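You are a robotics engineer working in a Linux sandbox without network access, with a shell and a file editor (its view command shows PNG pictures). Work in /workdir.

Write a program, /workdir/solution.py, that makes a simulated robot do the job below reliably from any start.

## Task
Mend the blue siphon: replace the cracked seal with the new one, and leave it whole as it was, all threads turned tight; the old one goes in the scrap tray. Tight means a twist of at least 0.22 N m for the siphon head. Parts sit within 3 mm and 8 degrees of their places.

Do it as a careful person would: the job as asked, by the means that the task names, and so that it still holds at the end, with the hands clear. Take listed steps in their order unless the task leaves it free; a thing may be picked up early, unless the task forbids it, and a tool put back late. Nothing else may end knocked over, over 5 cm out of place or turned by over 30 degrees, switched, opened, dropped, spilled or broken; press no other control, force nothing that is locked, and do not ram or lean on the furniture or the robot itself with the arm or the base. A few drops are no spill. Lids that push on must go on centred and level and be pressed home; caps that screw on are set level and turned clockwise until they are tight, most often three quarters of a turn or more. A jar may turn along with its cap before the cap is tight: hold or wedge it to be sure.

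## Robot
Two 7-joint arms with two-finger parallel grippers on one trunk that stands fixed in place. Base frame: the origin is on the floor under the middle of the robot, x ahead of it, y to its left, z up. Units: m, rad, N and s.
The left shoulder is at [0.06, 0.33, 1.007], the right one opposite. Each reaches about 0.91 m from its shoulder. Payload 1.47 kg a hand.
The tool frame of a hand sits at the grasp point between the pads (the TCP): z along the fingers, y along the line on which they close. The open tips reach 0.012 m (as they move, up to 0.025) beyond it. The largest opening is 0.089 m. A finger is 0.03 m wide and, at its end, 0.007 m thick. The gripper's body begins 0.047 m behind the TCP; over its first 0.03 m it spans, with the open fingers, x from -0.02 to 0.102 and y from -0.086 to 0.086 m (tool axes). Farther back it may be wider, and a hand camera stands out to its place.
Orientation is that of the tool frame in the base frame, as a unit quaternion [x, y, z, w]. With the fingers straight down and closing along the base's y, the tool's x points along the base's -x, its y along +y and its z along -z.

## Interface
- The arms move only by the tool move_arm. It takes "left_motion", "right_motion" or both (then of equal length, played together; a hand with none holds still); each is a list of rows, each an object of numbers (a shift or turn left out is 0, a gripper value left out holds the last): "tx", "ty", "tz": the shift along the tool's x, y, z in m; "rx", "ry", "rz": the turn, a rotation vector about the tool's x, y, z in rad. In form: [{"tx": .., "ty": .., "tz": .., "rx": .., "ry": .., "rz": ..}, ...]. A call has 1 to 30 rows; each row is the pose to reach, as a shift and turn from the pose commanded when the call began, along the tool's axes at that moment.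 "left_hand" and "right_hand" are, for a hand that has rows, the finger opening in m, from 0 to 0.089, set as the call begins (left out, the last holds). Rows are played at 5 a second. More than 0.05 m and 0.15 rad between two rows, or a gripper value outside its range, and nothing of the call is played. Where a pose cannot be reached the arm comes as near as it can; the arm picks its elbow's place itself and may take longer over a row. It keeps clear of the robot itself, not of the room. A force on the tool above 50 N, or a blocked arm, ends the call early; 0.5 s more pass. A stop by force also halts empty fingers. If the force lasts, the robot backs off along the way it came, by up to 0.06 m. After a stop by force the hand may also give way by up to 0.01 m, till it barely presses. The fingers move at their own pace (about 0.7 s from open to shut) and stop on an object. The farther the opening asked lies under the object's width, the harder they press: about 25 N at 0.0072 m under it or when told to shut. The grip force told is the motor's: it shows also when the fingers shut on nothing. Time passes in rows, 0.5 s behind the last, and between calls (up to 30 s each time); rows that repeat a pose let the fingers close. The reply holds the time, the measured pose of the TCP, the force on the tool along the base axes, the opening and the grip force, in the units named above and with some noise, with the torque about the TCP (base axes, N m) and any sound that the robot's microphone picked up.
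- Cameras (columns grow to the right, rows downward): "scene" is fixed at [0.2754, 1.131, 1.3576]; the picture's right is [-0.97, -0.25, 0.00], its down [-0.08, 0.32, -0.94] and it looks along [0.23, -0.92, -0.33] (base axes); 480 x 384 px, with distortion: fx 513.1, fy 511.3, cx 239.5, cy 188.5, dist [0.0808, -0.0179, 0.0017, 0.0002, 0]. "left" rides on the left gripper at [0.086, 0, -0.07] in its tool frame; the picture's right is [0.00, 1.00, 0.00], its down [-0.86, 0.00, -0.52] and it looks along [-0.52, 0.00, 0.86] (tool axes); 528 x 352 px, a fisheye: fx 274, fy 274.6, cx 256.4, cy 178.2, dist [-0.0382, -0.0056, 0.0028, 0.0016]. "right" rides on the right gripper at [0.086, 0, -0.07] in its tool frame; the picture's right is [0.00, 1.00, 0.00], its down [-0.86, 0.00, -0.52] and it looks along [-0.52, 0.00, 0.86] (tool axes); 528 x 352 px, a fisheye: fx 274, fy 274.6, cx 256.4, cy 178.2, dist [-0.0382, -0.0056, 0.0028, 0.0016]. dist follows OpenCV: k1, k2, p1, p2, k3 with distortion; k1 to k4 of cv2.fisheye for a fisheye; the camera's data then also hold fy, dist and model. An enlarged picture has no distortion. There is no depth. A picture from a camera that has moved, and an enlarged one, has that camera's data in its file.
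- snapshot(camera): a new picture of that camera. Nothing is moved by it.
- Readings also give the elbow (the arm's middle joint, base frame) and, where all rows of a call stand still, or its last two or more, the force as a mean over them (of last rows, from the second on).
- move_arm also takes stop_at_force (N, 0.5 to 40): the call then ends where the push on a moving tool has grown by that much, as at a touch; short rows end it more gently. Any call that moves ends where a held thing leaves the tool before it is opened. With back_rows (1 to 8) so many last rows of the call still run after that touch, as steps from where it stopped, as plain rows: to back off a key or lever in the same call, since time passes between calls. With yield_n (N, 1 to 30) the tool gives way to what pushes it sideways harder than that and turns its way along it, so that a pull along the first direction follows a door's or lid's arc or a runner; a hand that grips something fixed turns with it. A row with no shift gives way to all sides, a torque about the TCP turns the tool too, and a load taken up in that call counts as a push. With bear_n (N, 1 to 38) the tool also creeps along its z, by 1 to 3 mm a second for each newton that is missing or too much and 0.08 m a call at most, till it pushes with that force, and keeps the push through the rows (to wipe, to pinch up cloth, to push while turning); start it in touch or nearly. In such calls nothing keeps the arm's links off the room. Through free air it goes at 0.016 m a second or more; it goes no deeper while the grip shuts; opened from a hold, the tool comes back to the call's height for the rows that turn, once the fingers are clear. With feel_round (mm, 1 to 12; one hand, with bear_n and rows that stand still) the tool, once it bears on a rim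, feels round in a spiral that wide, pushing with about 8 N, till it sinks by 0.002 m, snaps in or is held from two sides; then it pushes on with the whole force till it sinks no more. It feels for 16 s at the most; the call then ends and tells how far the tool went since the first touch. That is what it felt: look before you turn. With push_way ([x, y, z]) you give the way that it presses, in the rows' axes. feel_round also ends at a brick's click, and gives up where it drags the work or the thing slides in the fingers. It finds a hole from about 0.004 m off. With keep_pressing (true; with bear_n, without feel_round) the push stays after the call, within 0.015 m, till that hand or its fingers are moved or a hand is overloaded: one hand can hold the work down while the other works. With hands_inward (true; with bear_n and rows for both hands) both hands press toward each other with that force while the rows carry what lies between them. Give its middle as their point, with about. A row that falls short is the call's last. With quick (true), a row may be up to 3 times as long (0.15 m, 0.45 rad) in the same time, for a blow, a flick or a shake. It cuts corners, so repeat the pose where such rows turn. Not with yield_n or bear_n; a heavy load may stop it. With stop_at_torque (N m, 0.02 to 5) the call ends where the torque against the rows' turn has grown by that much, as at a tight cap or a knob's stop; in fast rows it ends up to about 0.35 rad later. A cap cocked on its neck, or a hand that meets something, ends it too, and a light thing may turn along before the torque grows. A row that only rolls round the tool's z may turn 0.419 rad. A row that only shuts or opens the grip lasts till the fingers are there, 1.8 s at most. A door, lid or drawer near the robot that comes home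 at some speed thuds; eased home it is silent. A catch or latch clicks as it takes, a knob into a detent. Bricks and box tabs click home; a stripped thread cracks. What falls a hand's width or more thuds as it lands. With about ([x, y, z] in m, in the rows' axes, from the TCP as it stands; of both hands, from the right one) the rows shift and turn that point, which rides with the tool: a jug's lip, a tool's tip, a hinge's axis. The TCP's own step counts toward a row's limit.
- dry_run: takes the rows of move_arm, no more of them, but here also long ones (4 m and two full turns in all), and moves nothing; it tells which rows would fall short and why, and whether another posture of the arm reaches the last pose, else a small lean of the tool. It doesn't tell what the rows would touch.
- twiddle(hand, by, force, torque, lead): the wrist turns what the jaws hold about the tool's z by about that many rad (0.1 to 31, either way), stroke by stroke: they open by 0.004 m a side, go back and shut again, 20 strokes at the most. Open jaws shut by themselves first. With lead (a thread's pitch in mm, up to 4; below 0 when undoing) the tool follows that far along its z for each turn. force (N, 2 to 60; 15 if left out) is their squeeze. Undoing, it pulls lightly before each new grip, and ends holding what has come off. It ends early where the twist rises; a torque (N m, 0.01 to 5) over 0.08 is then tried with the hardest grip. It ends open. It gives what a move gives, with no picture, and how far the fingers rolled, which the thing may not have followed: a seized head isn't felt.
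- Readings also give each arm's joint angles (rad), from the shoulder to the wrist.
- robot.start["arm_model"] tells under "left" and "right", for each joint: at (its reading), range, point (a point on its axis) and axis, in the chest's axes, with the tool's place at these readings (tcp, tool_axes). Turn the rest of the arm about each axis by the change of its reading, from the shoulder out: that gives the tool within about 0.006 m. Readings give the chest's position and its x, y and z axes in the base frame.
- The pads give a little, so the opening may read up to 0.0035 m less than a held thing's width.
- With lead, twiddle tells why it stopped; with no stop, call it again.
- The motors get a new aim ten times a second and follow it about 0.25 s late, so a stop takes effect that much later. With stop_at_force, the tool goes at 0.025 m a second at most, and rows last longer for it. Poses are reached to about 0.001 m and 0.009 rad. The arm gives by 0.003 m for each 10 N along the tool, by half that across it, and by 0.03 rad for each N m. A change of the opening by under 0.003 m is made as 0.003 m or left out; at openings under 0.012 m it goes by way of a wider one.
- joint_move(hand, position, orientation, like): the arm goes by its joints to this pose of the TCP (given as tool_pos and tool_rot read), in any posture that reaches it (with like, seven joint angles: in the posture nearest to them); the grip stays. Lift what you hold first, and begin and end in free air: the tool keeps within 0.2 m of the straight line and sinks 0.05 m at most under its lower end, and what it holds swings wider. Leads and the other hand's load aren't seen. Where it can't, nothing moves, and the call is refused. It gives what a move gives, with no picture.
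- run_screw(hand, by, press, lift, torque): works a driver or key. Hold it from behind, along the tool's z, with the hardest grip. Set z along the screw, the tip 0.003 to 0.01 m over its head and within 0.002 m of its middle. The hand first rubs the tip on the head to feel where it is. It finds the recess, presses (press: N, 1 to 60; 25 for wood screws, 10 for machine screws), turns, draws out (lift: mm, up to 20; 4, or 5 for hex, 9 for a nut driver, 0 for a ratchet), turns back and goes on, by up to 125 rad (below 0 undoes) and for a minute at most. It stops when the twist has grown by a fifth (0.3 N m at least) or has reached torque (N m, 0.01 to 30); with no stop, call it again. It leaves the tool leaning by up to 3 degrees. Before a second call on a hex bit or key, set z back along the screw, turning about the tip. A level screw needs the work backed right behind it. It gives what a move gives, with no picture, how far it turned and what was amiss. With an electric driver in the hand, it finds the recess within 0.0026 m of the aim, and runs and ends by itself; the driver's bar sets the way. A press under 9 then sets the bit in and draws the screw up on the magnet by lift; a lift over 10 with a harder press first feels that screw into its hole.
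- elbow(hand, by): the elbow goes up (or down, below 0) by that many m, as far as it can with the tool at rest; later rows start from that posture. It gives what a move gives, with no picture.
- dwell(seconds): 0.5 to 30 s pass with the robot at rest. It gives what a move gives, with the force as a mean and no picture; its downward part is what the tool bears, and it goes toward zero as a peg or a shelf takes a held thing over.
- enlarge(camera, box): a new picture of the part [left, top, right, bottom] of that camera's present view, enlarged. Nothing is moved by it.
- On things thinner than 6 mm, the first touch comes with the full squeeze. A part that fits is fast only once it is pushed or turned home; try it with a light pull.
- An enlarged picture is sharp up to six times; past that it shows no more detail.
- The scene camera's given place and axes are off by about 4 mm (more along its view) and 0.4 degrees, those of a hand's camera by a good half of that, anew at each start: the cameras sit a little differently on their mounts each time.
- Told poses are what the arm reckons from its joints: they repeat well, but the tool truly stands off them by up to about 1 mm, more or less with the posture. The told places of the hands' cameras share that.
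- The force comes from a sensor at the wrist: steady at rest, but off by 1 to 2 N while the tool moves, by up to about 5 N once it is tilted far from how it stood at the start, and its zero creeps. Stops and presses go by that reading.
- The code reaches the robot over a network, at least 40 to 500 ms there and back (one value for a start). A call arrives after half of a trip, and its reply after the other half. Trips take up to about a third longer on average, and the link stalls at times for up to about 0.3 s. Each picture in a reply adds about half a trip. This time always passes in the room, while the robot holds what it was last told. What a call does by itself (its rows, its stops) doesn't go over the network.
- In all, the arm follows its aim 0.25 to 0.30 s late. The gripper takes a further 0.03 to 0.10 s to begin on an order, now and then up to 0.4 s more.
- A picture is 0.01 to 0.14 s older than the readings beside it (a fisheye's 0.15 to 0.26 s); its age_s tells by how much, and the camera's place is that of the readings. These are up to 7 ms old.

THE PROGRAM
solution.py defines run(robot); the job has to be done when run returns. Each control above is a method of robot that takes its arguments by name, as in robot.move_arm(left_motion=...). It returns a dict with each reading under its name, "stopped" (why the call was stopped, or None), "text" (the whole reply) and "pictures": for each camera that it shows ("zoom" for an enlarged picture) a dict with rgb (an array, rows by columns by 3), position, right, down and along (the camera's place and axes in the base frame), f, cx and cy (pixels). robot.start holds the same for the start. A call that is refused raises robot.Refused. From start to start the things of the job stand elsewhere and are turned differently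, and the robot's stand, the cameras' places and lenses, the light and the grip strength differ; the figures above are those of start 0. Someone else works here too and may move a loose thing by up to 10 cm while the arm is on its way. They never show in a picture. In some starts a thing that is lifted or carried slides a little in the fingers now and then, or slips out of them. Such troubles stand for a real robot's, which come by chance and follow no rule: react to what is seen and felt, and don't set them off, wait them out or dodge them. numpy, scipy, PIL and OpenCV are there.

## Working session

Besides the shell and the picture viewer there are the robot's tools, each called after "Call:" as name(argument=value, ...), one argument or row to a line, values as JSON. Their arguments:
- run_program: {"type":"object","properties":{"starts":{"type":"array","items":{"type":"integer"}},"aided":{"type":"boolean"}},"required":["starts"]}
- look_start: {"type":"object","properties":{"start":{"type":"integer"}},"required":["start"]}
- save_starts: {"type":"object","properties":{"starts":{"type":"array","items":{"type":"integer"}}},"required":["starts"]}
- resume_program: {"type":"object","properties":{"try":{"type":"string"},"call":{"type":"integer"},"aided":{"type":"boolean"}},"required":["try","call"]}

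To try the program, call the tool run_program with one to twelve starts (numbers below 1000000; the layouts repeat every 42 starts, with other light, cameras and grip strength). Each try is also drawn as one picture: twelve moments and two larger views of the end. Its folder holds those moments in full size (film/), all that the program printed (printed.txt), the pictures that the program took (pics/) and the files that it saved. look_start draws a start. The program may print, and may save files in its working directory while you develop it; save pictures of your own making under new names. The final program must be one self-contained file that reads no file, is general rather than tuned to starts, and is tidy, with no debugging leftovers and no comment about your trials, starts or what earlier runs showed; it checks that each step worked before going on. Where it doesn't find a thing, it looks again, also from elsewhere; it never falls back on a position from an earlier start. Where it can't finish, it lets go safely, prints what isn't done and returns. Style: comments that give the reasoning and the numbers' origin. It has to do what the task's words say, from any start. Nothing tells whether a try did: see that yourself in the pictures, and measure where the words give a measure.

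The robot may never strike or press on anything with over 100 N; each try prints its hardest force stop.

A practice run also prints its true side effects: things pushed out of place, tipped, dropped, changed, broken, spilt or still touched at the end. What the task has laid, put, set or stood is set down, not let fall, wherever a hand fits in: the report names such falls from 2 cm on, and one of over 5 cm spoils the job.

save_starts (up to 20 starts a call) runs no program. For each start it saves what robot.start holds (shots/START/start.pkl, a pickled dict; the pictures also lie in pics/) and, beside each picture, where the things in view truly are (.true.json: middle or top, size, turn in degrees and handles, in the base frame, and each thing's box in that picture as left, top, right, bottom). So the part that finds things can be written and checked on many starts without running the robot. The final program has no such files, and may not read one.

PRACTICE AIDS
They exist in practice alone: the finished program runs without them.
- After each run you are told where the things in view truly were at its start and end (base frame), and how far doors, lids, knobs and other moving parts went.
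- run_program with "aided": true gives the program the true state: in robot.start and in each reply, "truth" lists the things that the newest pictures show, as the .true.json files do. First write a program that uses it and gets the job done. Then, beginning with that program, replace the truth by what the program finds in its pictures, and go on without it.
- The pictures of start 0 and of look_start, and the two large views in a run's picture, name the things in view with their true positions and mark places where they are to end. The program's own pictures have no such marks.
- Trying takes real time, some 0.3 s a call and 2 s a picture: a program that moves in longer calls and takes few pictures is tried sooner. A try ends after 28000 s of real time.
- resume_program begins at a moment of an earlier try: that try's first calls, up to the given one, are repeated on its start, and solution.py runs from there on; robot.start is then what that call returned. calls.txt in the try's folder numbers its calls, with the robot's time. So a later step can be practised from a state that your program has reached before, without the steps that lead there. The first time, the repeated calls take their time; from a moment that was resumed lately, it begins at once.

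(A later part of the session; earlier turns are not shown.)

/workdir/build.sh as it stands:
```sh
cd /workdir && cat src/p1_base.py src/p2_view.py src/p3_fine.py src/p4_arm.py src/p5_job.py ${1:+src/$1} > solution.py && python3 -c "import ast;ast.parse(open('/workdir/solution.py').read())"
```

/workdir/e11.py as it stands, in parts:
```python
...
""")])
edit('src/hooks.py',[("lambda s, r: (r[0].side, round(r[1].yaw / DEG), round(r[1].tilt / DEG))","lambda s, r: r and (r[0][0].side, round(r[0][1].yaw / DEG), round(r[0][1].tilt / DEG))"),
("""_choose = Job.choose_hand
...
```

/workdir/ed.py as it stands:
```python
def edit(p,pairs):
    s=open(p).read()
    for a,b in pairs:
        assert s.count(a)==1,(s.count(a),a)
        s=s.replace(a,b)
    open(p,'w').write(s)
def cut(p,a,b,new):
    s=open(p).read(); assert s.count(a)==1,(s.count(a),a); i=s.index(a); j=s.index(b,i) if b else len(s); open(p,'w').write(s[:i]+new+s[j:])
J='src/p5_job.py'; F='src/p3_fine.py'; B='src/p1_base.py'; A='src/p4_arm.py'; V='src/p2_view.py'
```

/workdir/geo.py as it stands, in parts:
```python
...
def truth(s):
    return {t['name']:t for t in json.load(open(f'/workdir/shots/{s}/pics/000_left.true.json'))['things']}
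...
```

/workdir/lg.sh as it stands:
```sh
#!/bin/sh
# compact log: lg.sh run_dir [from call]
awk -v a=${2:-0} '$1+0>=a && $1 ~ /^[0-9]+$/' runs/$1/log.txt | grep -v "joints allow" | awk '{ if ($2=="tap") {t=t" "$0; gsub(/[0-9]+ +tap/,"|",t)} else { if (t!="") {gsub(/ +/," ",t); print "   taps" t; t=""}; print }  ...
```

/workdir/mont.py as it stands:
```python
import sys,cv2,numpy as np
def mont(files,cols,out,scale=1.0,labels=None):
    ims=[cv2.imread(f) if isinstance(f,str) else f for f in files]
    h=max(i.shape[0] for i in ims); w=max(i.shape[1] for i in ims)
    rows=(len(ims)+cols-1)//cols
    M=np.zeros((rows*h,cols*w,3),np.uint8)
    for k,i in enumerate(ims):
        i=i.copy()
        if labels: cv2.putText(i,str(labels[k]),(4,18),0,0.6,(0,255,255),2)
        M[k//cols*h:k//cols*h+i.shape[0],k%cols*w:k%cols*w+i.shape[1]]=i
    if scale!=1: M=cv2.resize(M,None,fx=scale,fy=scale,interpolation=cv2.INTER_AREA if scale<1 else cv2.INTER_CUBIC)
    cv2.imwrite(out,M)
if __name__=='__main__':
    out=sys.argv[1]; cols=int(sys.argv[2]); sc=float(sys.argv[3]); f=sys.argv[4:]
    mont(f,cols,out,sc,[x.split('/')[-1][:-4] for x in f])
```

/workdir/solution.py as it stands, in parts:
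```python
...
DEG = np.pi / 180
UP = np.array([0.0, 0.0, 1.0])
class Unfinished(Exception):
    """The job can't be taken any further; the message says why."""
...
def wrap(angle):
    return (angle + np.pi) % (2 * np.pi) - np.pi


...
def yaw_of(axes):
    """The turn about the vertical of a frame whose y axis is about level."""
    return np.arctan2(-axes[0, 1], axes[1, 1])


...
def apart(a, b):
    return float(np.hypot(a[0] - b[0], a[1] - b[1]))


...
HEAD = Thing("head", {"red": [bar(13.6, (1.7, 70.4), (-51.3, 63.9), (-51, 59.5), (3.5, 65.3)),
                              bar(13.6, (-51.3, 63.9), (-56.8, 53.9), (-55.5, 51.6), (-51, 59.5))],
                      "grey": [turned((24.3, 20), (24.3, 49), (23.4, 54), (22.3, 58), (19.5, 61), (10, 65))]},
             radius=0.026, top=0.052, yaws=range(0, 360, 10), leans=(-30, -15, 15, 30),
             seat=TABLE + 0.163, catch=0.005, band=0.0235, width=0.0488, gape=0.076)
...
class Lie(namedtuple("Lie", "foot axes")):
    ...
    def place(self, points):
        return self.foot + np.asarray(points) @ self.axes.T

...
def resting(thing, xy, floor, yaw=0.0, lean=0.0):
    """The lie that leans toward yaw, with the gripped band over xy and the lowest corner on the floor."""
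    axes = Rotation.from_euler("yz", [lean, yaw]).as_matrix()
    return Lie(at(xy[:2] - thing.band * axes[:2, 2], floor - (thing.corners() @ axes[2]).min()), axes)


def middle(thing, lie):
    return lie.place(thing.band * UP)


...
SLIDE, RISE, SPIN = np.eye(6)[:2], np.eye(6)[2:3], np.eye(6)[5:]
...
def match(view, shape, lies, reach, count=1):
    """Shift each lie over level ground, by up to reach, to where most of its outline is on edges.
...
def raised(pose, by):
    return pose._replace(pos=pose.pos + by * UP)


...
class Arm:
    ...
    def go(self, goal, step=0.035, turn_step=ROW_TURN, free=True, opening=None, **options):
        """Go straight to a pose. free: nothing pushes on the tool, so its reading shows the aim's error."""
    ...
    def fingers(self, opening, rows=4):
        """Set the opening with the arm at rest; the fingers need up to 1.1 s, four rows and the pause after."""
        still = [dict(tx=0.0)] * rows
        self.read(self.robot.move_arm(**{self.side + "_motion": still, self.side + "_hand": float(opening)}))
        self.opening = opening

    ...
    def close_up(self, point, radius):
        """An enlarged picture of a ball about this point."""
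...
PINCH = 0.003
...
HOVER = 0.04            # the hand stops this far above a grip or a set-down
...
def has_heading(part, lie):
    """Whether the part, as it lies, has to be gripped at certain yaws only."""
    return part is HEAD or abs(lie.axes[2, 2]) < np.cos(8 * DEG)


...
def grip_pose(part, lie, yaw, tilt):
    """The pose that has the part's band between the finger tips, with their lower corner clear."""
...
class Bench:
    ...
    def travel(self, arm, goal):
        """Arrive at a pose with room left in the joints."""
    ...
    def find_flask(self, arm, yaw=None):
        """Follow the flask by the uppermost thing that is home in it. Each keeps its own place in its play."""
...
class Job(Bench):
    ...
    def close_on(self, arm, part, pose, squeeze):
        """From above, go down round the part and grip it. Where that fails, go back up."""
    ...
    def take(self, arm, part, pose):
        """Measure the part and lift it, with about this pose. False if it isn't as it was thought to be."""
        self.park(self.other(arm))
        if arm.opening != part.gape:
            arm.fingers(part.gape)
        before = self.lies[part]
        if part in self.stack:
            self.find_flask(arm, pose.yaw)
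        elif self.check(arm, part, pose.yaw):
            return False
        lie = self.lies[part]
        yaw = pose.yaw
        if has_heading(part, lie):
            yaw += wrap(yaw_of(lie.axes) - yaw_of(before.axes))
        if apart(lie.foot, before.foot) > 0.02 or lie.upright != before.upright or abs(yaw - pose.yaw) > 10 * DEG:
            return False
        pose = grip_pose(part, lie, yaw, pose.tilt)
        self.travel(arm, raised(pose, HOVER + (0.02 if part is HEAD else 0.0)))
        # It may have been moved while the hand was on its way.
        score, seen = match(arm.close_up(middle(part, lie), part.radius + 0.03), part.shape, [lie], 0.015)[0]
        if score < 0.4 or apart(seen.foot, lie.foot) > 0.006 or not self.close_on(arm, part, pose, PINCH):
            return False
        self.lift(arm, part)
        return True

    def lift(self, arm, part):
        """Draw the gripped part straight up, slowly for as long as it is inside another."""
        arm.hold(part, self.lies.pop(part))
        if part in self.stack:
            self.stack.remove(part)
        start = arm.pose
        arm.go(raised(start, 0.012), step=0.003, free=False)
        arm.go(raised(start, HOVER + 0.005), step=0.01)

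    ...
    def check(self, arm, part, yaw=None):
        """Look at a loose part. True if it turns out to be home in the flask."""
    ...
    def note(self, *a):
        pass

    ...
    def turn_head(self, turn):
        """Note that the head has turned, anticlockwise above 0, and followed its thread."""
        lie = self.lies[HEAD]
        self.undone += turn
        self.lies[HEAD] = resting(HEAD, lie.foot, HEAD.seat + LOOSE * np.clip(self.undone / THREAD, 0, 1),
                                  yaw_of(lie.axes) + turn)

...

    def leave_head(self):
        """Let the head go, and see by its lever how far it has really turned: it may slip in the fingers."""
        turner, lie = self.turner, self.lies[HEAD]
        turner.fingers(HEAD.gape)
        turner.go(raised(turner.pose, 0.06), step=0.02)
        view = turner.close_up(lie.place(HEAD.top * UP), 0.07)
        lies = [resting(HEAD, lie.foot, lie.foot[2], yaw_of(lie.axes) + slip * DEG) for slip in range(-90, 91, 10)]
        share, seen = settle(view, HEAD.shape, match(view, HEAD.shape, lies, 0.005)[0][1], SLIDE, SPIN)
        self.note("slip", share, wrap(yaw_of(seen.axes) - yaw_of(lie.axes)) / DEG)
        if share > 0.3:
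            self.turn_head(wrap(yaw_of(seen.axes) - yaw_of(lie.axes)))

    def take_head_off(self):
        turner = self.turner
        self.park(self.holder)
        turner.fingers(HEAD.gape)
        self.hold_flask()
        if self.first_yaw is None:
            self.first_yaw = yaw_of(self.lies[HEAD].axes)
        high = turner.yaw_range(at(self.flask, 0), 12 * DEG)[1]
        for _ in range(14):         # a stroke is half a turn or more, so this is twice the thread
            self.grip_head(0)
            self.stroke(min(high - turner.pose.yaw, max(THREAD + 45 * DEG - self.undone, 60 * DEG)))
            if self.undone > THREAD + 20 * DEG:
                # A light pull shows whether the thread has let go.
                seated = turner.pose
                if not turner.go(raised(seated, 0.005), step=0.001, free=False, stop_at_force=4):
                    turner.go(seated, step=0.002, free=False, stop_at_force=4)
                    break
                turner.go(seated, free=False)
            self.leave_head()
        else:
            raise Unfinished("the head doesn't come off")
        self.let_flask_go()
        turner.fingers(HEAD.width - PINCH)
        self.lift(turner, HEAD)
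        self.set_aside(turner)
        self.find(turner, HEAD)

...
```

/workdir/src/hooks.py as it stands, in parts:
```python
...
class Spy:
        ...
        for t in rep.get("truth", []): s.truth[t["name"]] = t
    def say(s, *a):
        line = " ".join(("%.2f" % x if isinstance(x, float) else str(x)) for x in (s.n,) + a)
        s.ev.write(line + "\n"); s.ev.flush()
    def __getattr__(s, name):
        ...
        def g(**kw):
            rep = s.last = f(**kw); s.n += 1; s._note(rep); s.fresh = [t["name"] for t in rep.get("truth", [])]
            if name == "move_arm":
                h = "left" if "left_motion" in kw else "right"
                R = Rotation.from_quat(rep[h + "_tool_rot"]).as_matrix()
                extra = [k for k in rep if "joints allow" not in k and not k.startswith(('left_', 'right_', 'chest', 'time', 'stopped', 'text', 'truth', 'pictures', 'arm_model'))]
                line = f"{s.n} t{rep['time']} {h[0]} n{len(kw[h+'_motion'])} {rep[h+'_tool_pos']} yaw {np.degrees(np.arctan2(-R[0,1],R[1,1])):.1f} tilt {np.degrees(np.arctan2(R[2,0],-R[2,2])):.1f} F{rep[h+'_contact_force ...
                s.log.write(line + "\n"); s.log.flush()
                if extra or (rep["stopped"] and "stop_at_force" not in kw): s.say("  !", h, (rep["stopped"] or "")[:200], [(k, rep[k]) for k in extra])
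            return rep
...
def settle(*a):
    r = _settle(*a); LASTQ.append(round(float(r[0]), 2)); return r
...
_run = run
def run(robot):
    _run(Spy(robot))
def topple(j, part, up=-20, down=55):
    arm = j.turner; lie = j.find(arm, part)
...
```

View /workdir/runs/057_start64/film.png

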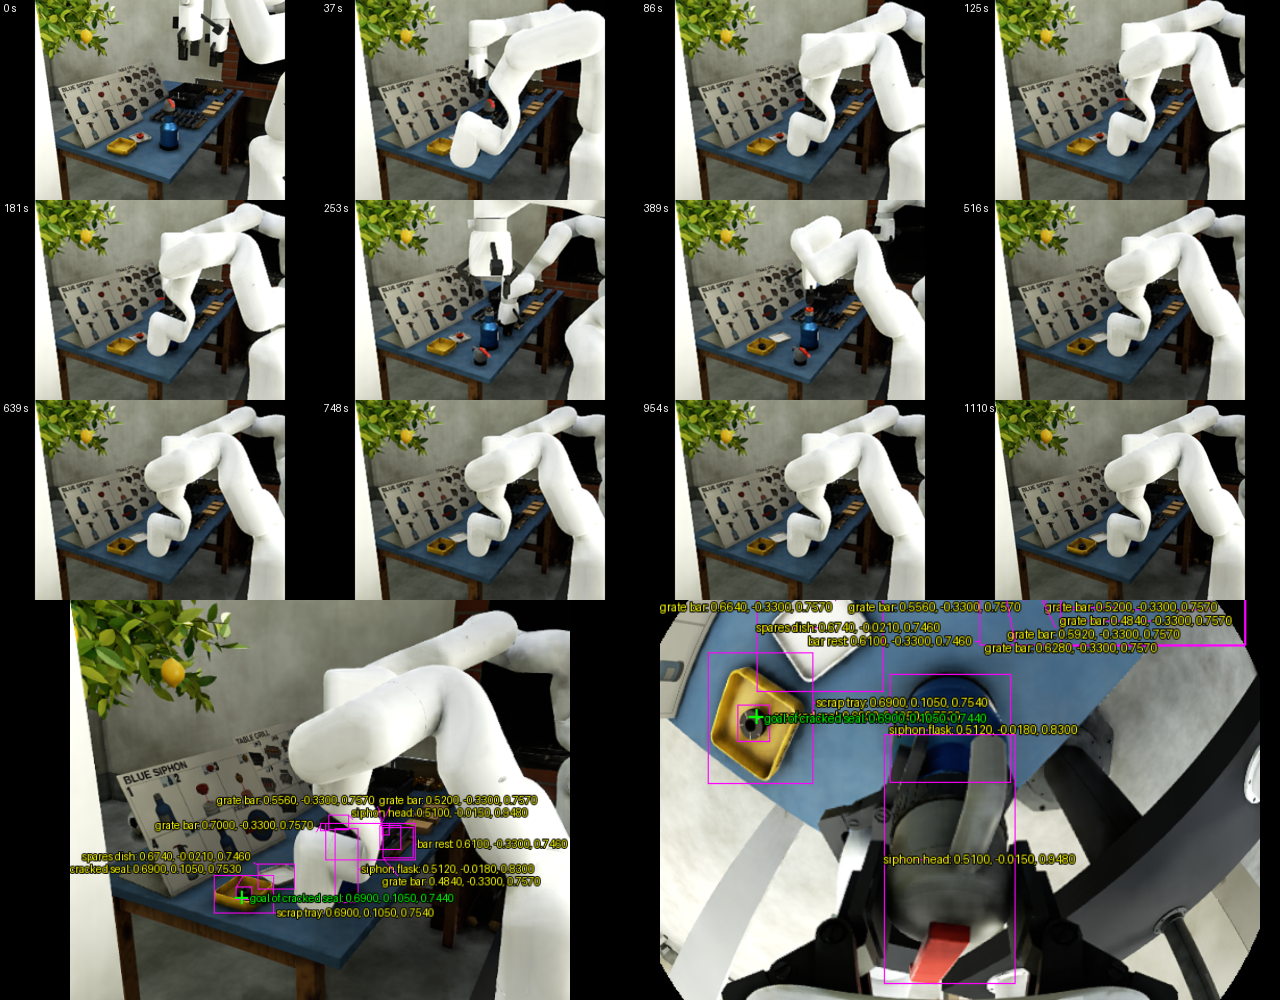

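```bash
cd /workdir; python3 - <<'E'
from ed import *
cut(J, '''        before = self.lies[part]
        if part in self.stack:
            self.find_flask(arm, pose.yaw)''', '''    def lift(self''', '''        for again in (False, True):
            before = self.lies[part]
            if part in self.stack:
                self.find_flask(arm, pose.yaw)
            elif self.check(arm, part, pose.yaw):
                return False
            lie = self.lies[part]
            turn = wrap(yaw_of(lie.axes) - yaw_of(before.axes)) * has_heading(part, lie)
            if (apart(lie.foot, before.foot) > (0.003 if again else 0.02) or lie.upright != before.upright
                    or abs(turn) > 10 * DEG):
                return False
            pose = grip_pose(part, lie, pose.yaw + turn, pose.tilt)
            self.travel(arm, raised(pose, HOVER + (0.02 if part is HEAD else 0.0)))
            # It may have been moved while the hand was on its way. If it doesn't show here, but is measured at
            # the same place again, then it was glare that hid it.
            if again or self.still_there(arm, part):
                break
        if not self.close_on(arm, part, pose, PINCH):
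            return False
        self.lift(arm, part)
        return True

    def still_there(self, arm, part):
        lie = self.lies[part]
        score, seen = match(arm.close_up(middle(part, lie), part.radius + 0.03), part.shape, [lie], 0.015)[0]
        return score > 0.4 and apart(seen.foot, lie.foot) < 0.006

''')
cut(J, '''    def leave_head(self):''', '''    def take_head_off''', '''    def leave_head(self):
        self.turner.fingers(HEAD.gape)
        self.turner.go(raised(self.turner.pose, 0.06), step=0.02)

    def watch_head(self):
        """See by the lever how far the head has really turned: while it is tight, it may slip in the fingers."""
        lie = self.lies[HEAD]
        view = self.turner.close_up(lie.place(HEAD.top * UP), 0.07)
        lies = [resting(HEAD, lie.foot, lie.foot[2], yaw_of(lie.axes) + slip * DEG) for slip in range(-90, 91, 10)]
        share, seen = settle(view, HEAD.shape, match(view, HEAD.shape, lies, 0.005)[0][1], SLIDE, SPIN)
        self.note("slip", share, wrap(yaw_of(seen.axes) - yaw_of(lie.axes)) / DEG)
        if share > 0.3:
            self.turn_head(wrap(yaw_of(seen.axes) - yaw_of(lie.axes)))

''')
edit(J, [('''            self.leave_head()
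        else:
            raise Unfinished("the head doesn't come off")''','''            self.leave_head()
            self.watch_head()
        else:
            raise Unfinished("the head doesn't come off")''')])
edit('src/hooks.py', [('''            if name == "move_arm":
''','''            s.watch(name)
            if name == "move_arm":
'''),
('''    def say(s, *a):''','''    prev = None
    def watch(s, name):
        names = ("siphon flask", "new seal", "brass valve")
        if not all(n in s.fresh for n in names[1:]) or min(s.truth[n]["centre"][2] for n in names[1:]) < 0.9: s.prev = None; return
        f, a, b = (s.truth[n] for n in names)
        now = np.array([a["yaw"] - f["yaw"], b["yaw"] - f["yaw"], a["tilt"], b["tilt"]])
        s.inner = (a["centre"], a["tilt"], b["centre"], b["tilt"], s.n)
        if s.prev is not None and np.abs((now - s.prev + 180) % 360 - 180).max() > 3.5: s.say("KICK", now - s.prev, s.inner, s.truth.get("siphon head", {}).get("centre"))
        s.prev = now
    inner = None
    def say(s, *a):'''),
('''    _run(Spy(robot))
''','''    r = Spy(robot); _run(r)
    print("inner", r.inner, r.n)
''')])
E
sh build.sh hooks.py; sed -n '/def take(self/,/def lift/p' solution.py
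```

```text
    def take(self, arm, part, pose):
        """Measure the part and lift it, with about this pose. False if it isn't as it was thought to be."""
        self.park(self.other(arm))
        if arm.opening != part.gape:
            arm.fingers(part.gape)
        for again in (False, True):
            before = self.lies[part]
            if part in self.stack:
                self.find_flask(arm, pose.yaw)
            elif self.check(arm, part, pose.yaw):
                return False
            lie = self.lies[part]
            turn = wrap(yaw_of(lie.axes) - yaw_of(before.axes)) * has_heading(part, lie)
            if (apart(lie.foot, before.foot) > (0.003 if again else 0.02) or lie.upright != before.upright
                    or abs(turn) > 10 * DEG):
                return False
            pose = grip_pose(part, lie, pose.yaw + turn, pose.tilt)
            self.travel(arm, raised(pose, HOVER + (0.02 if part is HEAD else 0.0)))
            # It may have been moved while the hand was on its way. If it doesn't show here, but is measured at
            # the same place again, then it was glare that hid it.
            if again or self.still_there(arm, part):
                break
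        if not self.close_on(arm, part, pose, PINCH):
            return False
        self.lift(arm, part)
        return True

    def still_there(self, arm, part):
        lie = self.lies[part]
        score, seen = match(arm.close_up(middle(part, lie), part.radius + 0.03), part.shape, [lie], 0.015)[0]
        return score > 0.4 and apart(seen.foot, lie.foot) < 0.006

    def lift(self, arm, part):
```

Call:
run_program(
  starts=[65,66,67,68,69,70,71,72,73,74,75,76],
  aided=true,
)

```text
start 65: the program ran to its end; ended at 550 s after 317 calls; force stops 0; side effects: none; picture: runs/058_start65/film.png
truly, at the start (base frame, m): siphon flask middle [0.451, 0.092, 0.829], turned -112.0 degrees; new seal middle [0.445, -0.056, 0.753], turned -106.0 degrees; siphon head middle [0.451, 0.092, 0.938], turned -112.0 degrees; scrap top [0.623, 0.126, 0.744], turned -108.0 degrees; spares dish middle [0.445, -0.056, 0.746], turned -106.0 degrees; grate bar middle [0.434, -0.23, 0.757], turned 0.0 degrees; grate bar middle [0.47, -0.23, 0.757], turned 0.0 degrees; grate bar middle [0.506, -0.23, 0.757], turned 0.0 degrees; grate bar middle [0.542, -0.23, 0.757], turned 0.0 degrees
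truly, at the end (base frame, m): siphon flask middle [0.454, 0.092, 0.829], turned -112.0 degrees; new seal middle [0.454, 0.091, 0.92], turned -103.0 degrees; brass valve middle [0.455, 0.091, 0.936], turned -112.0 degrees; siphon head middle [0.453, 0.091, 0.938], turned -108.0 degrees; cracked seal middle [0.624, 0.126, 0.753], turned -110.0 degrees; scrap top [0.623, 0.126, 0.744], turned -108.0 degrees; firebrick middle [0.428, -0.383, 0.751], turned 0.0 degrees; firebrick middle [0.428, -0.469, 0.751], turned 0.0 degrees; grate bar middle [0.434, -0.23, 0.757], turned 0.0 degrees
The siphon is mended.
inner ([0.454, 0.091, 0.92], 0, [0.455, 0.091, 0.936], 0, 317) 317

start 66: the program ran to its end; ended at 632 s after 349 calls; force stops 0; side effects: none; picture: runs/058_start66/film.png
truly, at the start (base frame, m): siphon flask middle [0.533, 0.145, 0.829], turned -88.0 degrees; new seal middle [0.52, -0.024, 0.753], turned -57.0 degrees; siphon head middle [0.533, 0.144, 0.938], turned -88.0 degrees; scrap top [0.69, 0.155, 0.744], turned -90.0 degrees; spares dish middle [0.52, -0.024, 0.746], turned -57.0 degrees
truly, at the end (base frame, m): siphon flask middle [0.534, 0.145, 0.829], turned -89.0 degrees; new seal middle [0.535, 0.145, 0.92], turned -54.0 degrees; brass valve middle [0.534, 0.145, 0.936], turned -54.0 degrees; siphon head middle [0.534, 0.144, 0.938], turned -77.0 degrees; cracked seal middle [0.691, 0.155, 0.753], turned -93.0 degrees; scrap top [0.69, 0.155, 0.744], turned -90.0 degrees; firebrick middle [0.478, -0.433, 0.751], turned 0.0 degrees; grate bar middle [0.484, -0.28, 0.757], turned 0.0 degrees; firebrick middle [0.478, -0.519, 0.751], turned 0.0 degrees
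The siphon is mended.
inner ([0.535, 0.145, 0.92], 0, [0.534, 0.145, 0.936], 0, 349) 349

start 67: the program ran to its end; ended at 698 s after 339 calls; force stops 0; side effects: none; picture: runs/058_start67/film.png
truly, at the start (base frame, m): siphon flask middle [0.597, 0.013, 0.829], turned -92.0 degrees; new seal middle [0.572, -0.101, 0.753], turned -98.0 degrees; siphon head middle [0.597, 0.013, 0.938], turned -92.0 degrees; scrap top [0.74, 0.155, 0.744], turned -90.0 degrees
truly, at the end (base frame, m): siphon flask middle [0.595, 0.015, 0.829], turned -93.0 degrees; new seal middle [0.596, 0.015, 0.92], turned -86.0 degrees; brass valve middle [0.596, 0.015, 0.936], turned -177.0 degrees; siphon head middle [0.595, 0.014, 0.938], turned -89.0 degrees; cracked seal middle [0.741, 0.156, 0.753], turned -97.0 degrees; scrap top [0.74, 0.155, 0.744], turned -90.0 degrees
The siphon is mended.
inner ([0.596, 0.015, 0.92], 0, [0.596, 0.015, 0.936], 0, 339) 339

start 68: the program ran to its end; ended at 584 s after 314 calls; force stops 0; side effects: none; picture: runs/058_start68/film.png
truly, at the start (base frame, m): siphon flask middle [0.684, -0.105, 0.829], turned -85.0 degrees; new seal middle [0.515, -0.211, 0.753], turned -91.0 degrees; siphon head middle [0.684, -0.105, 0.938], turned -85.0 degrees; scrap top [0.508, -0.056, 0.744], turned 153.0 degrees
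truly, at the end (base frame, m): siphon flask middle [0.683, -0.104, 0.829], turned -85.0 degrees; new seal middle [0.683, -0.104, 0.92], turned -95.0 degrees; brass valve middle [0.682, -0.104, 0.936], turned -136.0 degrees; siphon head middle [0.683, -0.105, 0.938], turned -80.0 degrees; cracked seal middle [0.507, -0.055, 0.753], turned -83.0 degrees; scrap top [0.508, -0.056, 0.744], turned 153.0 degrees; grate bar middle [0.484, -0.38, 0.757], turned 0.0 degrees; grate bar middle [0.52, -0.38, 0.757], turned 0.0 degrees
The siphon is mended.
inner ([0.683, -0.104, 0.92], 0, [0.682, -0.104, 0.936], 0, 314) 314

start 69: the program ran to its end; ended at 600 s after 317 calls; force stops 0; side effects: none; picture: runs/058_start69/film.png
truly, at the start (base frame, m): siphon flask middle [0.607, -0.134, 0.829], turned -82.0 degrees; new seal middle [0.451, -0.266, 0.753], turned -105.0 degrees; siphon head middle [0.607, -0.134, 0.938], turned -82.0 degrees; scrap top [0.451, -0.103, 0.744], turned 93.0 degrees; scrap tray middle [0.451, -0.103, 0.754], turned 93.0 degrees; spares dish middle [0.451, -0.266, 0.746], turned -105.0 degrees
truly, at the end (base frame, m): siphon flask middle [0.608, -0.133, 0.829], turned -83.0 degrees; new seal middle [0.608, -0.134, 0.92], turned -106.0 degrees; brass valve middle [0.609, -0.134, 0.936], turned -124.0 degrees; siphon head middle [0.608, -0.134, 0.938], turned -79.0 degrees; cracked seal middle [0.452, -0.103, 0.753], turned -85.0 degrees; scrap top [0.451, -0.103, 0.744], turned 93.0 degrees; grate bar middle [0.434, -0.43, 0.757], turned 0.0 degrees; grate bar middle [0.47, -0.43, 0.757], turned 0.0 degrees; grate bar middle [0.506, -0.43, 0.757], turned 0.0 degrees
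The siphon is mended.
inner ([0.608, -0.134, 0.92], 0, [0.609, -0.134, 0.936], 0, 317) 317

start 70: the program ran to its end; ended at 607 s after 327 calls; force stops 0; side effects: none; picture: runs/058_start70/film.png
truly, at the start (base frame, m): siphon flask middle [0.576, 0.06, 0.829], turned -121.0 degrees; new seal middle [0.541, -0.117, 0.753], turned -123.0 degrees; siphon head middle [0.576, 0.059, 0.938], turned -121.0 degrees; scrap top [0.74, 0.055, 0.744], turned -90.0 degrees; spares dish middle [0.541, -0.117, 0.746], turned -123.0 degrees
truly, at the end (base frame, m): siphon flask middle [0.575, 0.06, 0.829], turned -122.0 degrees; new seal middle [0.575, 0.061, 0.92], turned -127.0 degrees; brass valve middle [0.574, 0.061, 0.936], turned 80.0 degrees; siphon head middle [0.574, 0.06, 0.938], turned -120.0 degrees; cracked seal middle [0.74, 0.057, 0.753], turned -66.0 degrees; scrap top [0.74, 0.055, 0.744], turned -90.0 degrees
The siphon is mended.
inner ([0.575, 0.061, 0.92], 0, [0.574, 0.061, 0.936], 0, 327) 327

start 71: the program ran to its end; ended at 647 s after 319 calls; force stops 0; side effects: none; picture: runs/058_start71/film.png
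truly, at the start (base frame, m): siphon flask middle [0.608, 0.083, 0.829], turned -112.0 degrees; new seal middle [0.672, -0.034, 0.753], turned -88.0 degrees; siphon head middle [0.608, 0.082, 0.938], turned -112.0 degrees; scrap top [0.74, 0.105, 0.744], turned -90.0 degrees; grate bar middle [0.534, -0.33, 0.757], turned 0.0 degrees
truly, at the end (base frame, m): siphon flask middle [0.606, 0.084, 0.829], turned -115.0 degrees; new seal middle [0.606, 0.084, 0.92], turned -93.0 degrees; brass valve middle [0.606, 0.084, 0.936], turned -105.0 degrees; siphon head middle [0.606, 0.083, 0.938], turned -113.0 degrees; cracked seal middle [0.74, 0.106, 0.753], turned -167.0 degrees; scrap top [0.74, 0.105, 0.744], turned -90.0 degrees
The siphon is mended.
inner ([0.606, 0.084, 0.92], 0, [0.606, 0.084, 0.936], 0, 319) 319

start 72: the program ran to its end; ended at 692 s after 343 calls; force stops 0; side effects: none; picture: runs/058_start72/film.png
truly, at the start (base frame, m): siphon flask middle [0.515, -0.014, 0.829], turned -120.0 degrees; new seal middle [0.668, -0.062, 0.753], turned -78.0 degrees; siphon head middle [0.515, -0.015, 0.938], turned -120.0 degrees; scrap top [0.69, 0.105, 0.744], turned -90.0 degrees; grate bar middle [0.484, -0.33, 0.757], turned 0.0 degrees
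truly, at the end (base frame, m): siphon flask middle [0.514, -0.015, 0.829], turned -118.0 degrees; new seal middle [0.513, -0.015, 0.92], turned -78.0 degrees; brass valve middle [0.514, -0.014, 0.936], turned -122.0 degrees; siphon head middle [0.514, -0.015, 0.938], turned -117.0 degrees; cracked seal middle [0.689, 0.105, 0.753], turned -130.0 degrees; scrap top [0.69, 0.105, 0.744], turned -90.0 degrees; grate bar middle [0.484, -0.33, 0.757], turned 0.0 degrees; firebrick middle [0.478, -0.483, 0.751], turned 0.0 degrees
The siphon is mended.
inner ([0.513, -0.015, 0.92], 0, [0.514, -0.014, 0.936], 0, 342) 342

start 73: the program ran to its end; ended at 608 s after 297 calls; force stops 1, the hardest at 50 N; side effects: ss valve on the floor; picture: runs/058_start73/film.png
truly, at the start (base frame, m): siphon flask middle [0.547, 0.075, 0.829], turned -55.0 degrees; new seal middle [0.597, -0.15, 0.753], turned -85.0 degrees; siphon head middle [0.547, 0.075, 0.938], turned -55.0 degrees; scrap top [0.74, 0.105, 0.744], turned -90.0 degrees
truly, at the end (base frame, m): siphon flask middle [0.563, 0.091, 0.829], turned -56.0 degrees; new seal middle [0.563, 0.092, 0.924], turned -100.0 degrees; siphon head middle [0.644, -0.017, 0.775], turned -93.0 degrees; cracked seal middle [0.74, 0.104, 0.753], turned -59.0 degrees; scrap top [0.74, 0.105, 0.744], turned -90.0 degrees
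Stopped: the valve is nowhere to be seen.
Not done: the valve into the new seal; the head back on, tight.
inner ([0.545, 0.075, 0.92], 0, [0.516, 0.121, 0.974], 1, 231) 297

start 74: the program ran to its end; ended at 812 s after 374 calls; force stops 0; side effects: none; picture: runs/058_start74/film.png
truly, at the start (base frame, m): siphon flask middle [0.48, -0.009, 0.829], turned -83.0 degrees; new seal middle [0.645, -0.03, 0.753], turned -110.0 degrees; siphon head middle [0.48, -0.009, 0.938], turned -83.0 degrees; scrap top [0.64, 0.105, 0.744], turned -90.0 degrees
truly, at the end (base frame, m): siphon flask middle [0.478, -0.009, 0.829], turned -83.0 degrees; new seal middle [0.478, -0.009, 0.92], turned -107.0 degrees; brass valve middle [0.478, -0.009, 0.936], turned -63.0 degrees; siphon head middle [0.478, -0.01, 0.938], turned -80.0 degrees; cracked seal middle [0.64, 0.105, 0.753], turned -81.0 degrees; scrap top [0.64, 0.105, 0.744], turned -90.0 degrees; grate bar middle [0.434, -0.33, 0.757], turned 0.0 degrees; firebrick middle [0.428, -0.483, 0.751], turned 0.0 degrees; grate bar middle [0.47, -0.33, 0.757], turned 0.0 degrees; grate bar middle [0.506, -0.33, 0.757], turned 0.0 degrees; firebrick middle [0.428, -0.569, 0.751], turned 0.0 degrees
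The siphon is mended.
inner ([0.478, -0.009, 0.92], 0, [0.478, -0.009, 0.936], 0, 374) 374

start 75: the program ran to its end; ended at 586 s after 325 calls; force stops 0; side effects: none; picture: runs/058_start75/film.png
truly, at the start (base frame, m): siphon flask middle [0.5, -0.03, 0.829], turned -119.0 degrees; new seal middle [0.543, -0.209, 0.753], turned -63.0 degrees; siphon head middle [0.5, -0.031, 0.938], turned -119.0 degrees; scrap top [0.671, -0.05, 0.744], turned 178.0 degrees
truly, at the end (base frame, m): siphon flask middle [0.501, -0.03, 0.829], turned -120.0 degrees; new seal middle [0.502, -0.03, 0.92], turned -58.0 degrees; brass valve middle [0.502, -0.03, 0.936], turned -112.0 degrees; siphon head middle [0.501, -0.03, 0.938], turned -119.0 degrees; cracked seal middle [0.672, -0.049, 0.753], turned -119.0 degrees; scrap top [0.671, -0.05, 0.744], turned 178.0 degrees; grate bar middle [0.484, -0.38, 0.757], turned 0.0 degrees; grate bar middle [0.52, -0.38, 0.757], turned 0.0 degrees
The siphon is mended.
inner ([0.502, -0.03, 0.92], 0, [0.502, -0.03, 0.936], 0, 325) 325

start 76: the program ran to its end; ended at 647 s after 329 calls; force stops 0; side effects: none; picture: runs/058_start76/film.png
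truly, at the start (base frame, m): siphon flask middle [0.484, -0.082, 0.829], turned -94.0 degrees; new seal middle [0.575, -0.206, 0.753], turned -98.0 degrees; siphon head middle [0.484, -0.083, 0.938], turned -94.0 degrees; scrap top [0.641, 0.004, 0.744], turned 42.0 degrees; grate bar middle [0.484, -0.38, 0.757], turned 0.0 degrees; spares dish middle [0.575, -0.206, 0.746], turned -98.0 degrees; grate bar middle [0.52, -0.38, 0.757], turned 0.0 degrees
truly, at the end (base frame, m): siphon flask middle [0.486, -0.082, 0.829], turned -96.0 degrees; new seal middle [0.486, -0.082, 0.92], turned -105.0 degrees; brass valve middle [0.486, -0.082, 0.936], turned -98.0 degrees; siphon head middle [0.486, -0.082, 0.938], turned -93.0 degrees; cracked seal middle [0.641, 0.005, 0.753], turned -96.0 degrees; scrap top [0.641, 0.004, 0.744], turned 42.0 degrees; grate bar middle [0.484, -0.38, 0.757], turned 0.0 degrees; grate bar middle [0.52, -0.38, 0.757], turned 0.0 degrees
The siphon is mended.
inner ([0.486, -0.082, 0.92], 0, [0.486, -0.082, 0.936], 0, 329) 329
```

```bash
cd /workdir; grep -H KICK runs/058*/log.txt | cut -c1-250; grep -H "untwist" runs/058*/log.txt | cut -c1-200; ./lg.sh 058_start73 190 300 | head -50; awk '$1>=224 && $1<=250' runs/058_start73/moves.txt | sed 's/ q\[.*el\[[^]]*\]//' | cut -c1-330
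```

```text
runs/058_start65/log.txt:213 KICK [0. 4. 0. 0.] ([0.453, 0.091, 0.92], 0, [0.418, 0.05, 0.973], 0, 213) [0.604, -0.045, 0.775]
runs/058_start66/log.txt:236 KICK [ 0. -4.  0.  1.] ([0.534, 0.144, 0.92], 0, [0.552, 0.093, 0.973], 1, 236) [0.672, -0.005, 0.775]
runs/058_start66/log.txt:291 KICK [  7. -10.   0.   0.] ([0.534, 0.145, 0.92], 0, [0.534, 0.145, 0.936], 0, 291) [0.534, 0.144, 0.945]
runs/058_start67/log.txt:328 KICK [ 5. -4.  0.  0.] ([0.596, 0.014, 0.92], 0, [0.596, 0.015, 0.936], 0, 328) [0.596, 0.014, 0.939]
runs/058_start72/log.txt:222 KICK [ 0. -4.  0.  1.] ([0.514, -0.015, 0.92], 0, [0.544, -0.062, 0.973], 1, 222) [0.472, -0.151, 0.775]
runs/058_start76/log.txt:214 KICK [ 0. -7.  0. -1.] ([0.487, -0.082, 0.92], 0, [0.488, -0.138, 0.97], 0, 214) [0.485, 0.063, 0.775]
runs/058_start71/log.txt:7 untwist left [ 1.9 -0.9 -1.   1.7 -0.8  1.9 -2.3] -> [ 0.8 -0.3 -0.6  1.8 -0.2  1.6 -2.9] [-0.3  0.3  0.3]
runs/058_start72/log.txt:259 untwist refused Refused('it found no way there; nothing moved')
runs/058_start72/log.txt:261 untwist right [ 2.  -0.5 -1.2  1.6 -0.5  1.7 -1.4] -> [ 0.5 -0.1 -0.   1.7 -0.   1.6 -1.8] [ 0.3  0.3 -0.2]
runs/058_start73/log.txt:281 untwist left [ 2.3  0.4 -2.3  1.8  0.3  1.6 -1.1] -> [ 0.3 -0.2 -0.   1.8 -0.   1.6 -0.8] [-0.1 -0.6 -0.3]
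192 lower left -> -0.00
 taps | [ 0.2 -0.2] -0.04
197 look l new seal yaw 122 [544.7 74.7 918.6] q [0.74] dg [-0.6 0.4 -1.4] err [-0.3 -0.3 -1.4] -81.00 0
197 move new seal flask -> None
197 choose_hand valve flask -> ('left', 120, 0)
202 look l valve yaw 140 [511.8 -45. 751.8] q [0.93] dg [-0.1 0.2 -0.7] err [-1.2 0. -0.2] 152.00 0
208 look l valve NONE ([0.492, -0.097, 0.752], 0)
211 look l valve NONE ([0.492, -0.097, 0.752], 0)
214 scan left valve -> [array([492.9, -98.1, 740. ])]
217 look l valve yaw 120 [491.4 -97.5 751.9] q [0.91] dg [-1.4 0.6 -0.6] err [-0.6 -0.5 -0.1] 145.00 0
217 take left valve -> False
217 move valve flask -> None
217 choose_hand valve flask -> ('left', 125, 0)
220 look l valve yaw 125 [491.5 -97.3 751.8] q [0.92] dg [ 0. 0.4 -0.7] err [-0.5 -0.3 -0.2] 145.00 0
228 take left valve -> True
232 look l new seal yaw 122 [544.3 74.6 919.4] q [0.78] dg [-0.5 0.2 -0.6] err [-0.7 -0.4 -0.6] -81.00 0
236 ! left stopped in row 14 (left hand): the force on the tool passed its limit at 50 N (the readings are from after the stop); the commanded pose is now the measured one [('stops so far', '1, the hardest at 50 N')]
236 lower left -> 0.60
 taps | [0.1 0.2] 0.60
237 ! left [('heard', 'thud, thud, thud, thud'), ('stops so far', '1, the hardest at 50 N')]
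238 ! left [('heard', 'thud, thud'), ('stops so far', '1, the hardest at 50 N')]
239 ! left [('stops so far', '1, the hardest at 50 N')]
241 look l valve NONE None
242 ! left [('stops so far', '1, the hardest at 50 N')]
244 look l valve NONE None
245 ! left [('stops so far', '1, the hardest at 50 N')]
247 scan left valve -> [array([658.5, 94.7, 923. ])]
248 ! left [('stops so far', '1, the hardest at 50 N')]
250 look l valve NONE None
251 ! left [('stops so far', '1, the hardest at 50 N')]
253 look l valve NONE None
254 ! left [('stops so far', '1, the hardest at 50 N')]
256 scan left valve -> []
257 ! left [('stops so far', '1, the hardest at 50 N')]
258 ! left [('stops so far', '1, the hardest at 50 N')]
260 scan left valve -> []
261 ! left [('stops so far', '1, the hardest at 50 N')]
262 ! left [('stops so far', '1, the hardest at 50 N')]
264 scan left valve -> []
265 ! left [('stops so far', '1, the hardest at 50 N')]
266 ! left [('stops so far', '1, the hardest at 50 N')]
267 ! left [('stops so far', '1, the hardest at 50 N')]
269 scan left valve -> []
270 ! left [('stops so far', '1, the hardest at 50 N')]
272 scan left valve -> [array([699.4, 143.9, 740. ])]
273 ! left [('stops so far', '1, the hardest at 50 N')]
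275 look l valve NONE None
276 ! left [('stops so far', '1, the hardest at 50 N')]
278 look l valve NONE None
279 ! left [('stops so far', '1, the hardest at 50 N')]
224 t458.4 l n5 [0.4913, -0.0978, 0.7928] yaw 125.2 tilt 0.1 F[0.2, 0.0, -0.2] T[0.01, 0.04, -0.02] w0.044 0.1  []
225 t460.3 l n5 [0.4919, -0.0976, 0.7732] yaw 125.2 tilt 0.0 F[0.1, -0.3, -0.3] T[0.05, 0.03, -0.02] w0.044 0.1  []
226 t462.3 l n4 [0.4916, -0.0977, 0.7729] yaw 125.2 tilt 0.1 F[-0.1, -0.4, -0.3] T[0.06, 0.02, -0.02] w0.0209 18.5  []
227 t464.2 l n5 [0.491, -0.0978, 0.7848] yaw 125.2 tilt 0.1 F[0.0, 0.0, -0.5] T[0.01, 0.0, -0.02] w0.0209 18.5  []
228 t466.7 l n4 [0.4913, -0.0971, 0.8177] yaw 125.2 tilt 0.1 F[0.2, -0.1, -0.6] T[0.01, 0.03, -0.02] w0.0209 18.3  []
229 t469.3 l n8 [0.4909, -0.0977, 0.9929] yaw 125.2 tilt 0.0 F[0.4, -0.3, -0.9] T[0.03, 0.07, -0.02] w0.0209 18.3  []
230 t472.3 l n9 [0.5153, 0.1208, 0.9942] yaw 122.3 tilt -0.4 F[0.1, -0.3, -0.4] T[0.03, 0.03, -0.02] w0.0209 18.1  []
233 t476.3 l n3 [0.545, 0.0751, 0.9964] yaw 122.4 tilt 0.2 F[0.0, 0.5, -0.2] T[-0.05, 0.0, -0.02] w0.0209 18.0  []
234 t478.0 l n4 [0.5449, 0.0742, 0.981] yaw 122.4 tilt 0.2 F[0.4, 0.0, -0.7] T[0.01, 0.07, -0.02] w0.0209 17.8  []
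235 t480.0 l n5 [0.544, 0.0736, 0.9665] yaw 122.4 tilt 0.2 F[0.2, 0.1, -0.8] T[-0.01, 0.06, -0.02] w0.0209 18.7  []
236 t483.6 l n23 [0.5445, 0.0744, 0.9565] yaw 121.7 tilt -0.0 F[-0.1, 0.1, -0.5] T[-0.02, 0.07, -0.01] w0.0231 20.7 stopped in row 14 (left hand): the force on the tool passed its limit at 50 N (the readings are from after the stop); the commanded pose is now the measured one [('stops so far', '1, the hardest at 50 N')]
237 t485.7 l n4 [0.5444, 0.0743, 0.9568] yaw 121.6 tilt -0.0 F[-1.2, -0.9, 0.5] T[0.07, 0.05, -0.02] w0.0367 0.2  [('heard', 'thud, thud, thud, thud'), ('stops so far', '1, the hardest at 50 N')]
238 t487.6 l n5 [0.5445, 0.0747, 0.9967] yaw 121.7 tilt 0.1 F[0.0, -0.3, -0.4] T[0.05, 0.01, -0.02] w0.0367 0.0  [('heard', 'thud, thud'), ('stops so far', '1, the hardest at 50 N')]
239 t488.9 l n2 [0.515, 0.1208, 1.005] yaw 122.0 tilt 0.2 F[0.0, -0.8, -0.8] T[0.11, 0.01, -0.02] w0.0367 0.1  [('stops so far', '1, the hardest at 50 N')]
242 t495.7 l n12 [0.5914, 0.104, 1.006] yaw 31.7 tilt -0.1 F[0.2, -0.4, -0.5] T[0.07, 0.04, -0.03] w0.0367 0.0  [('stops so far', '1, the hardest at 50 N')]
245 t503.2 l n12 [0.5361, 0.0897, 1.1716] yaw 121.8 tilt 0.0 F[0.0, -0.2, -0.3] T[0.04, 0.02, -0.01] w0.0367 0.2  [('stops so far', '1, the hardest at 50 N')]
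248 t507.6 l n5 [0.6298, 0.141, 1.0066] yaw 121.8 tilt 0.1 F[0.1, -0.5, -0.1] T[0.07, 0.01, -0.03] w0.0367 0.0  [('stops so far', '1, the hardest at 50 N')]
```

```bash
cd /workdir; ls runs/058_start73/film; P=runs/058_start73/pics; ls $P | grep png | tail -22 | tr '\n' ' '; sed -n 270,285p runs/058_start73/calls.txt | tr '\n' ';'
```

```text
00_0s.png
01_23s.png
02_48s.png
03_86s.png
04_112s.png
05_141s.png
06_180s.png
07_225s.png
08_283s.png
09_393s.png
10_496s.png
11_608s.png
252_zoom.png 256_zoom.png 259_zoom.png 262_zoom.png 265_zoom.png 275_zoom.png 284_zoom.png 288_zoom.png 291_zoom.png 294_zoom.png 297_zoom.png 301_zoom.png 305_zoom.png 309_zoom.png 315_zoom.png 318_zoom.png 321_zoom.png 324_zoom.png 331_zoom.png 334_zoom.png 337_zoom.png 340_zoom.png 270 554.1 s move_arm;271 555.8 s dwell;272 556.2 s enlarge;273 558.8 s move_arm;274 560.5 s dwell;275 561.0 s enlarge;276 565.4 s move_arm;277 567.1 s dwell;278 567.5 s enlarge;279 571.9 s move_arm;280 574.4 s move_arm;281 578.2 s joint_move;282 580.0 s move_arm;283 581.7 s dwell;284 582.2 s enlarge;285 584.5 s move_arm;
```

```bash
cd /workdir; P=runs/058_start73/pics; python3 mont.py my/m73.png 3 0.8 $P/265_zoom.png $P/275_zoom.png $P/284_zoom.png $P/288_zoom.png $P/291_zoom.png runs/058_start73/film/10_496s.png; grep -c . runs/058_start73/calls.txt; grep -n "48[0-9]\.[0-9] s\|47[0-9]\.[0-9] s\|49[0-9]\.[0-9] s" runs/058_start73/calls.txt | tr '\n' ';'
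```

```text
297
230:230 472.3 s move_arm;231:231 474.0 s dwell;232:232 474.5 s enlarge;233:233 476.3 s move_arm;234:234 478.0 s move_arm;235:235 480.0 s move_arm;236:236 483.6 s move_arm;237:237 485.7 s move_arm;238:238 487.6 s move_arm;239:239 488.9 s move_arm;240:240 490.7 s dwell;241:241 491.1 s enlarge;242:242 495.7 s move_arm;243:243 497.5 s dwell;244:244 497.9 s enlarge;
```

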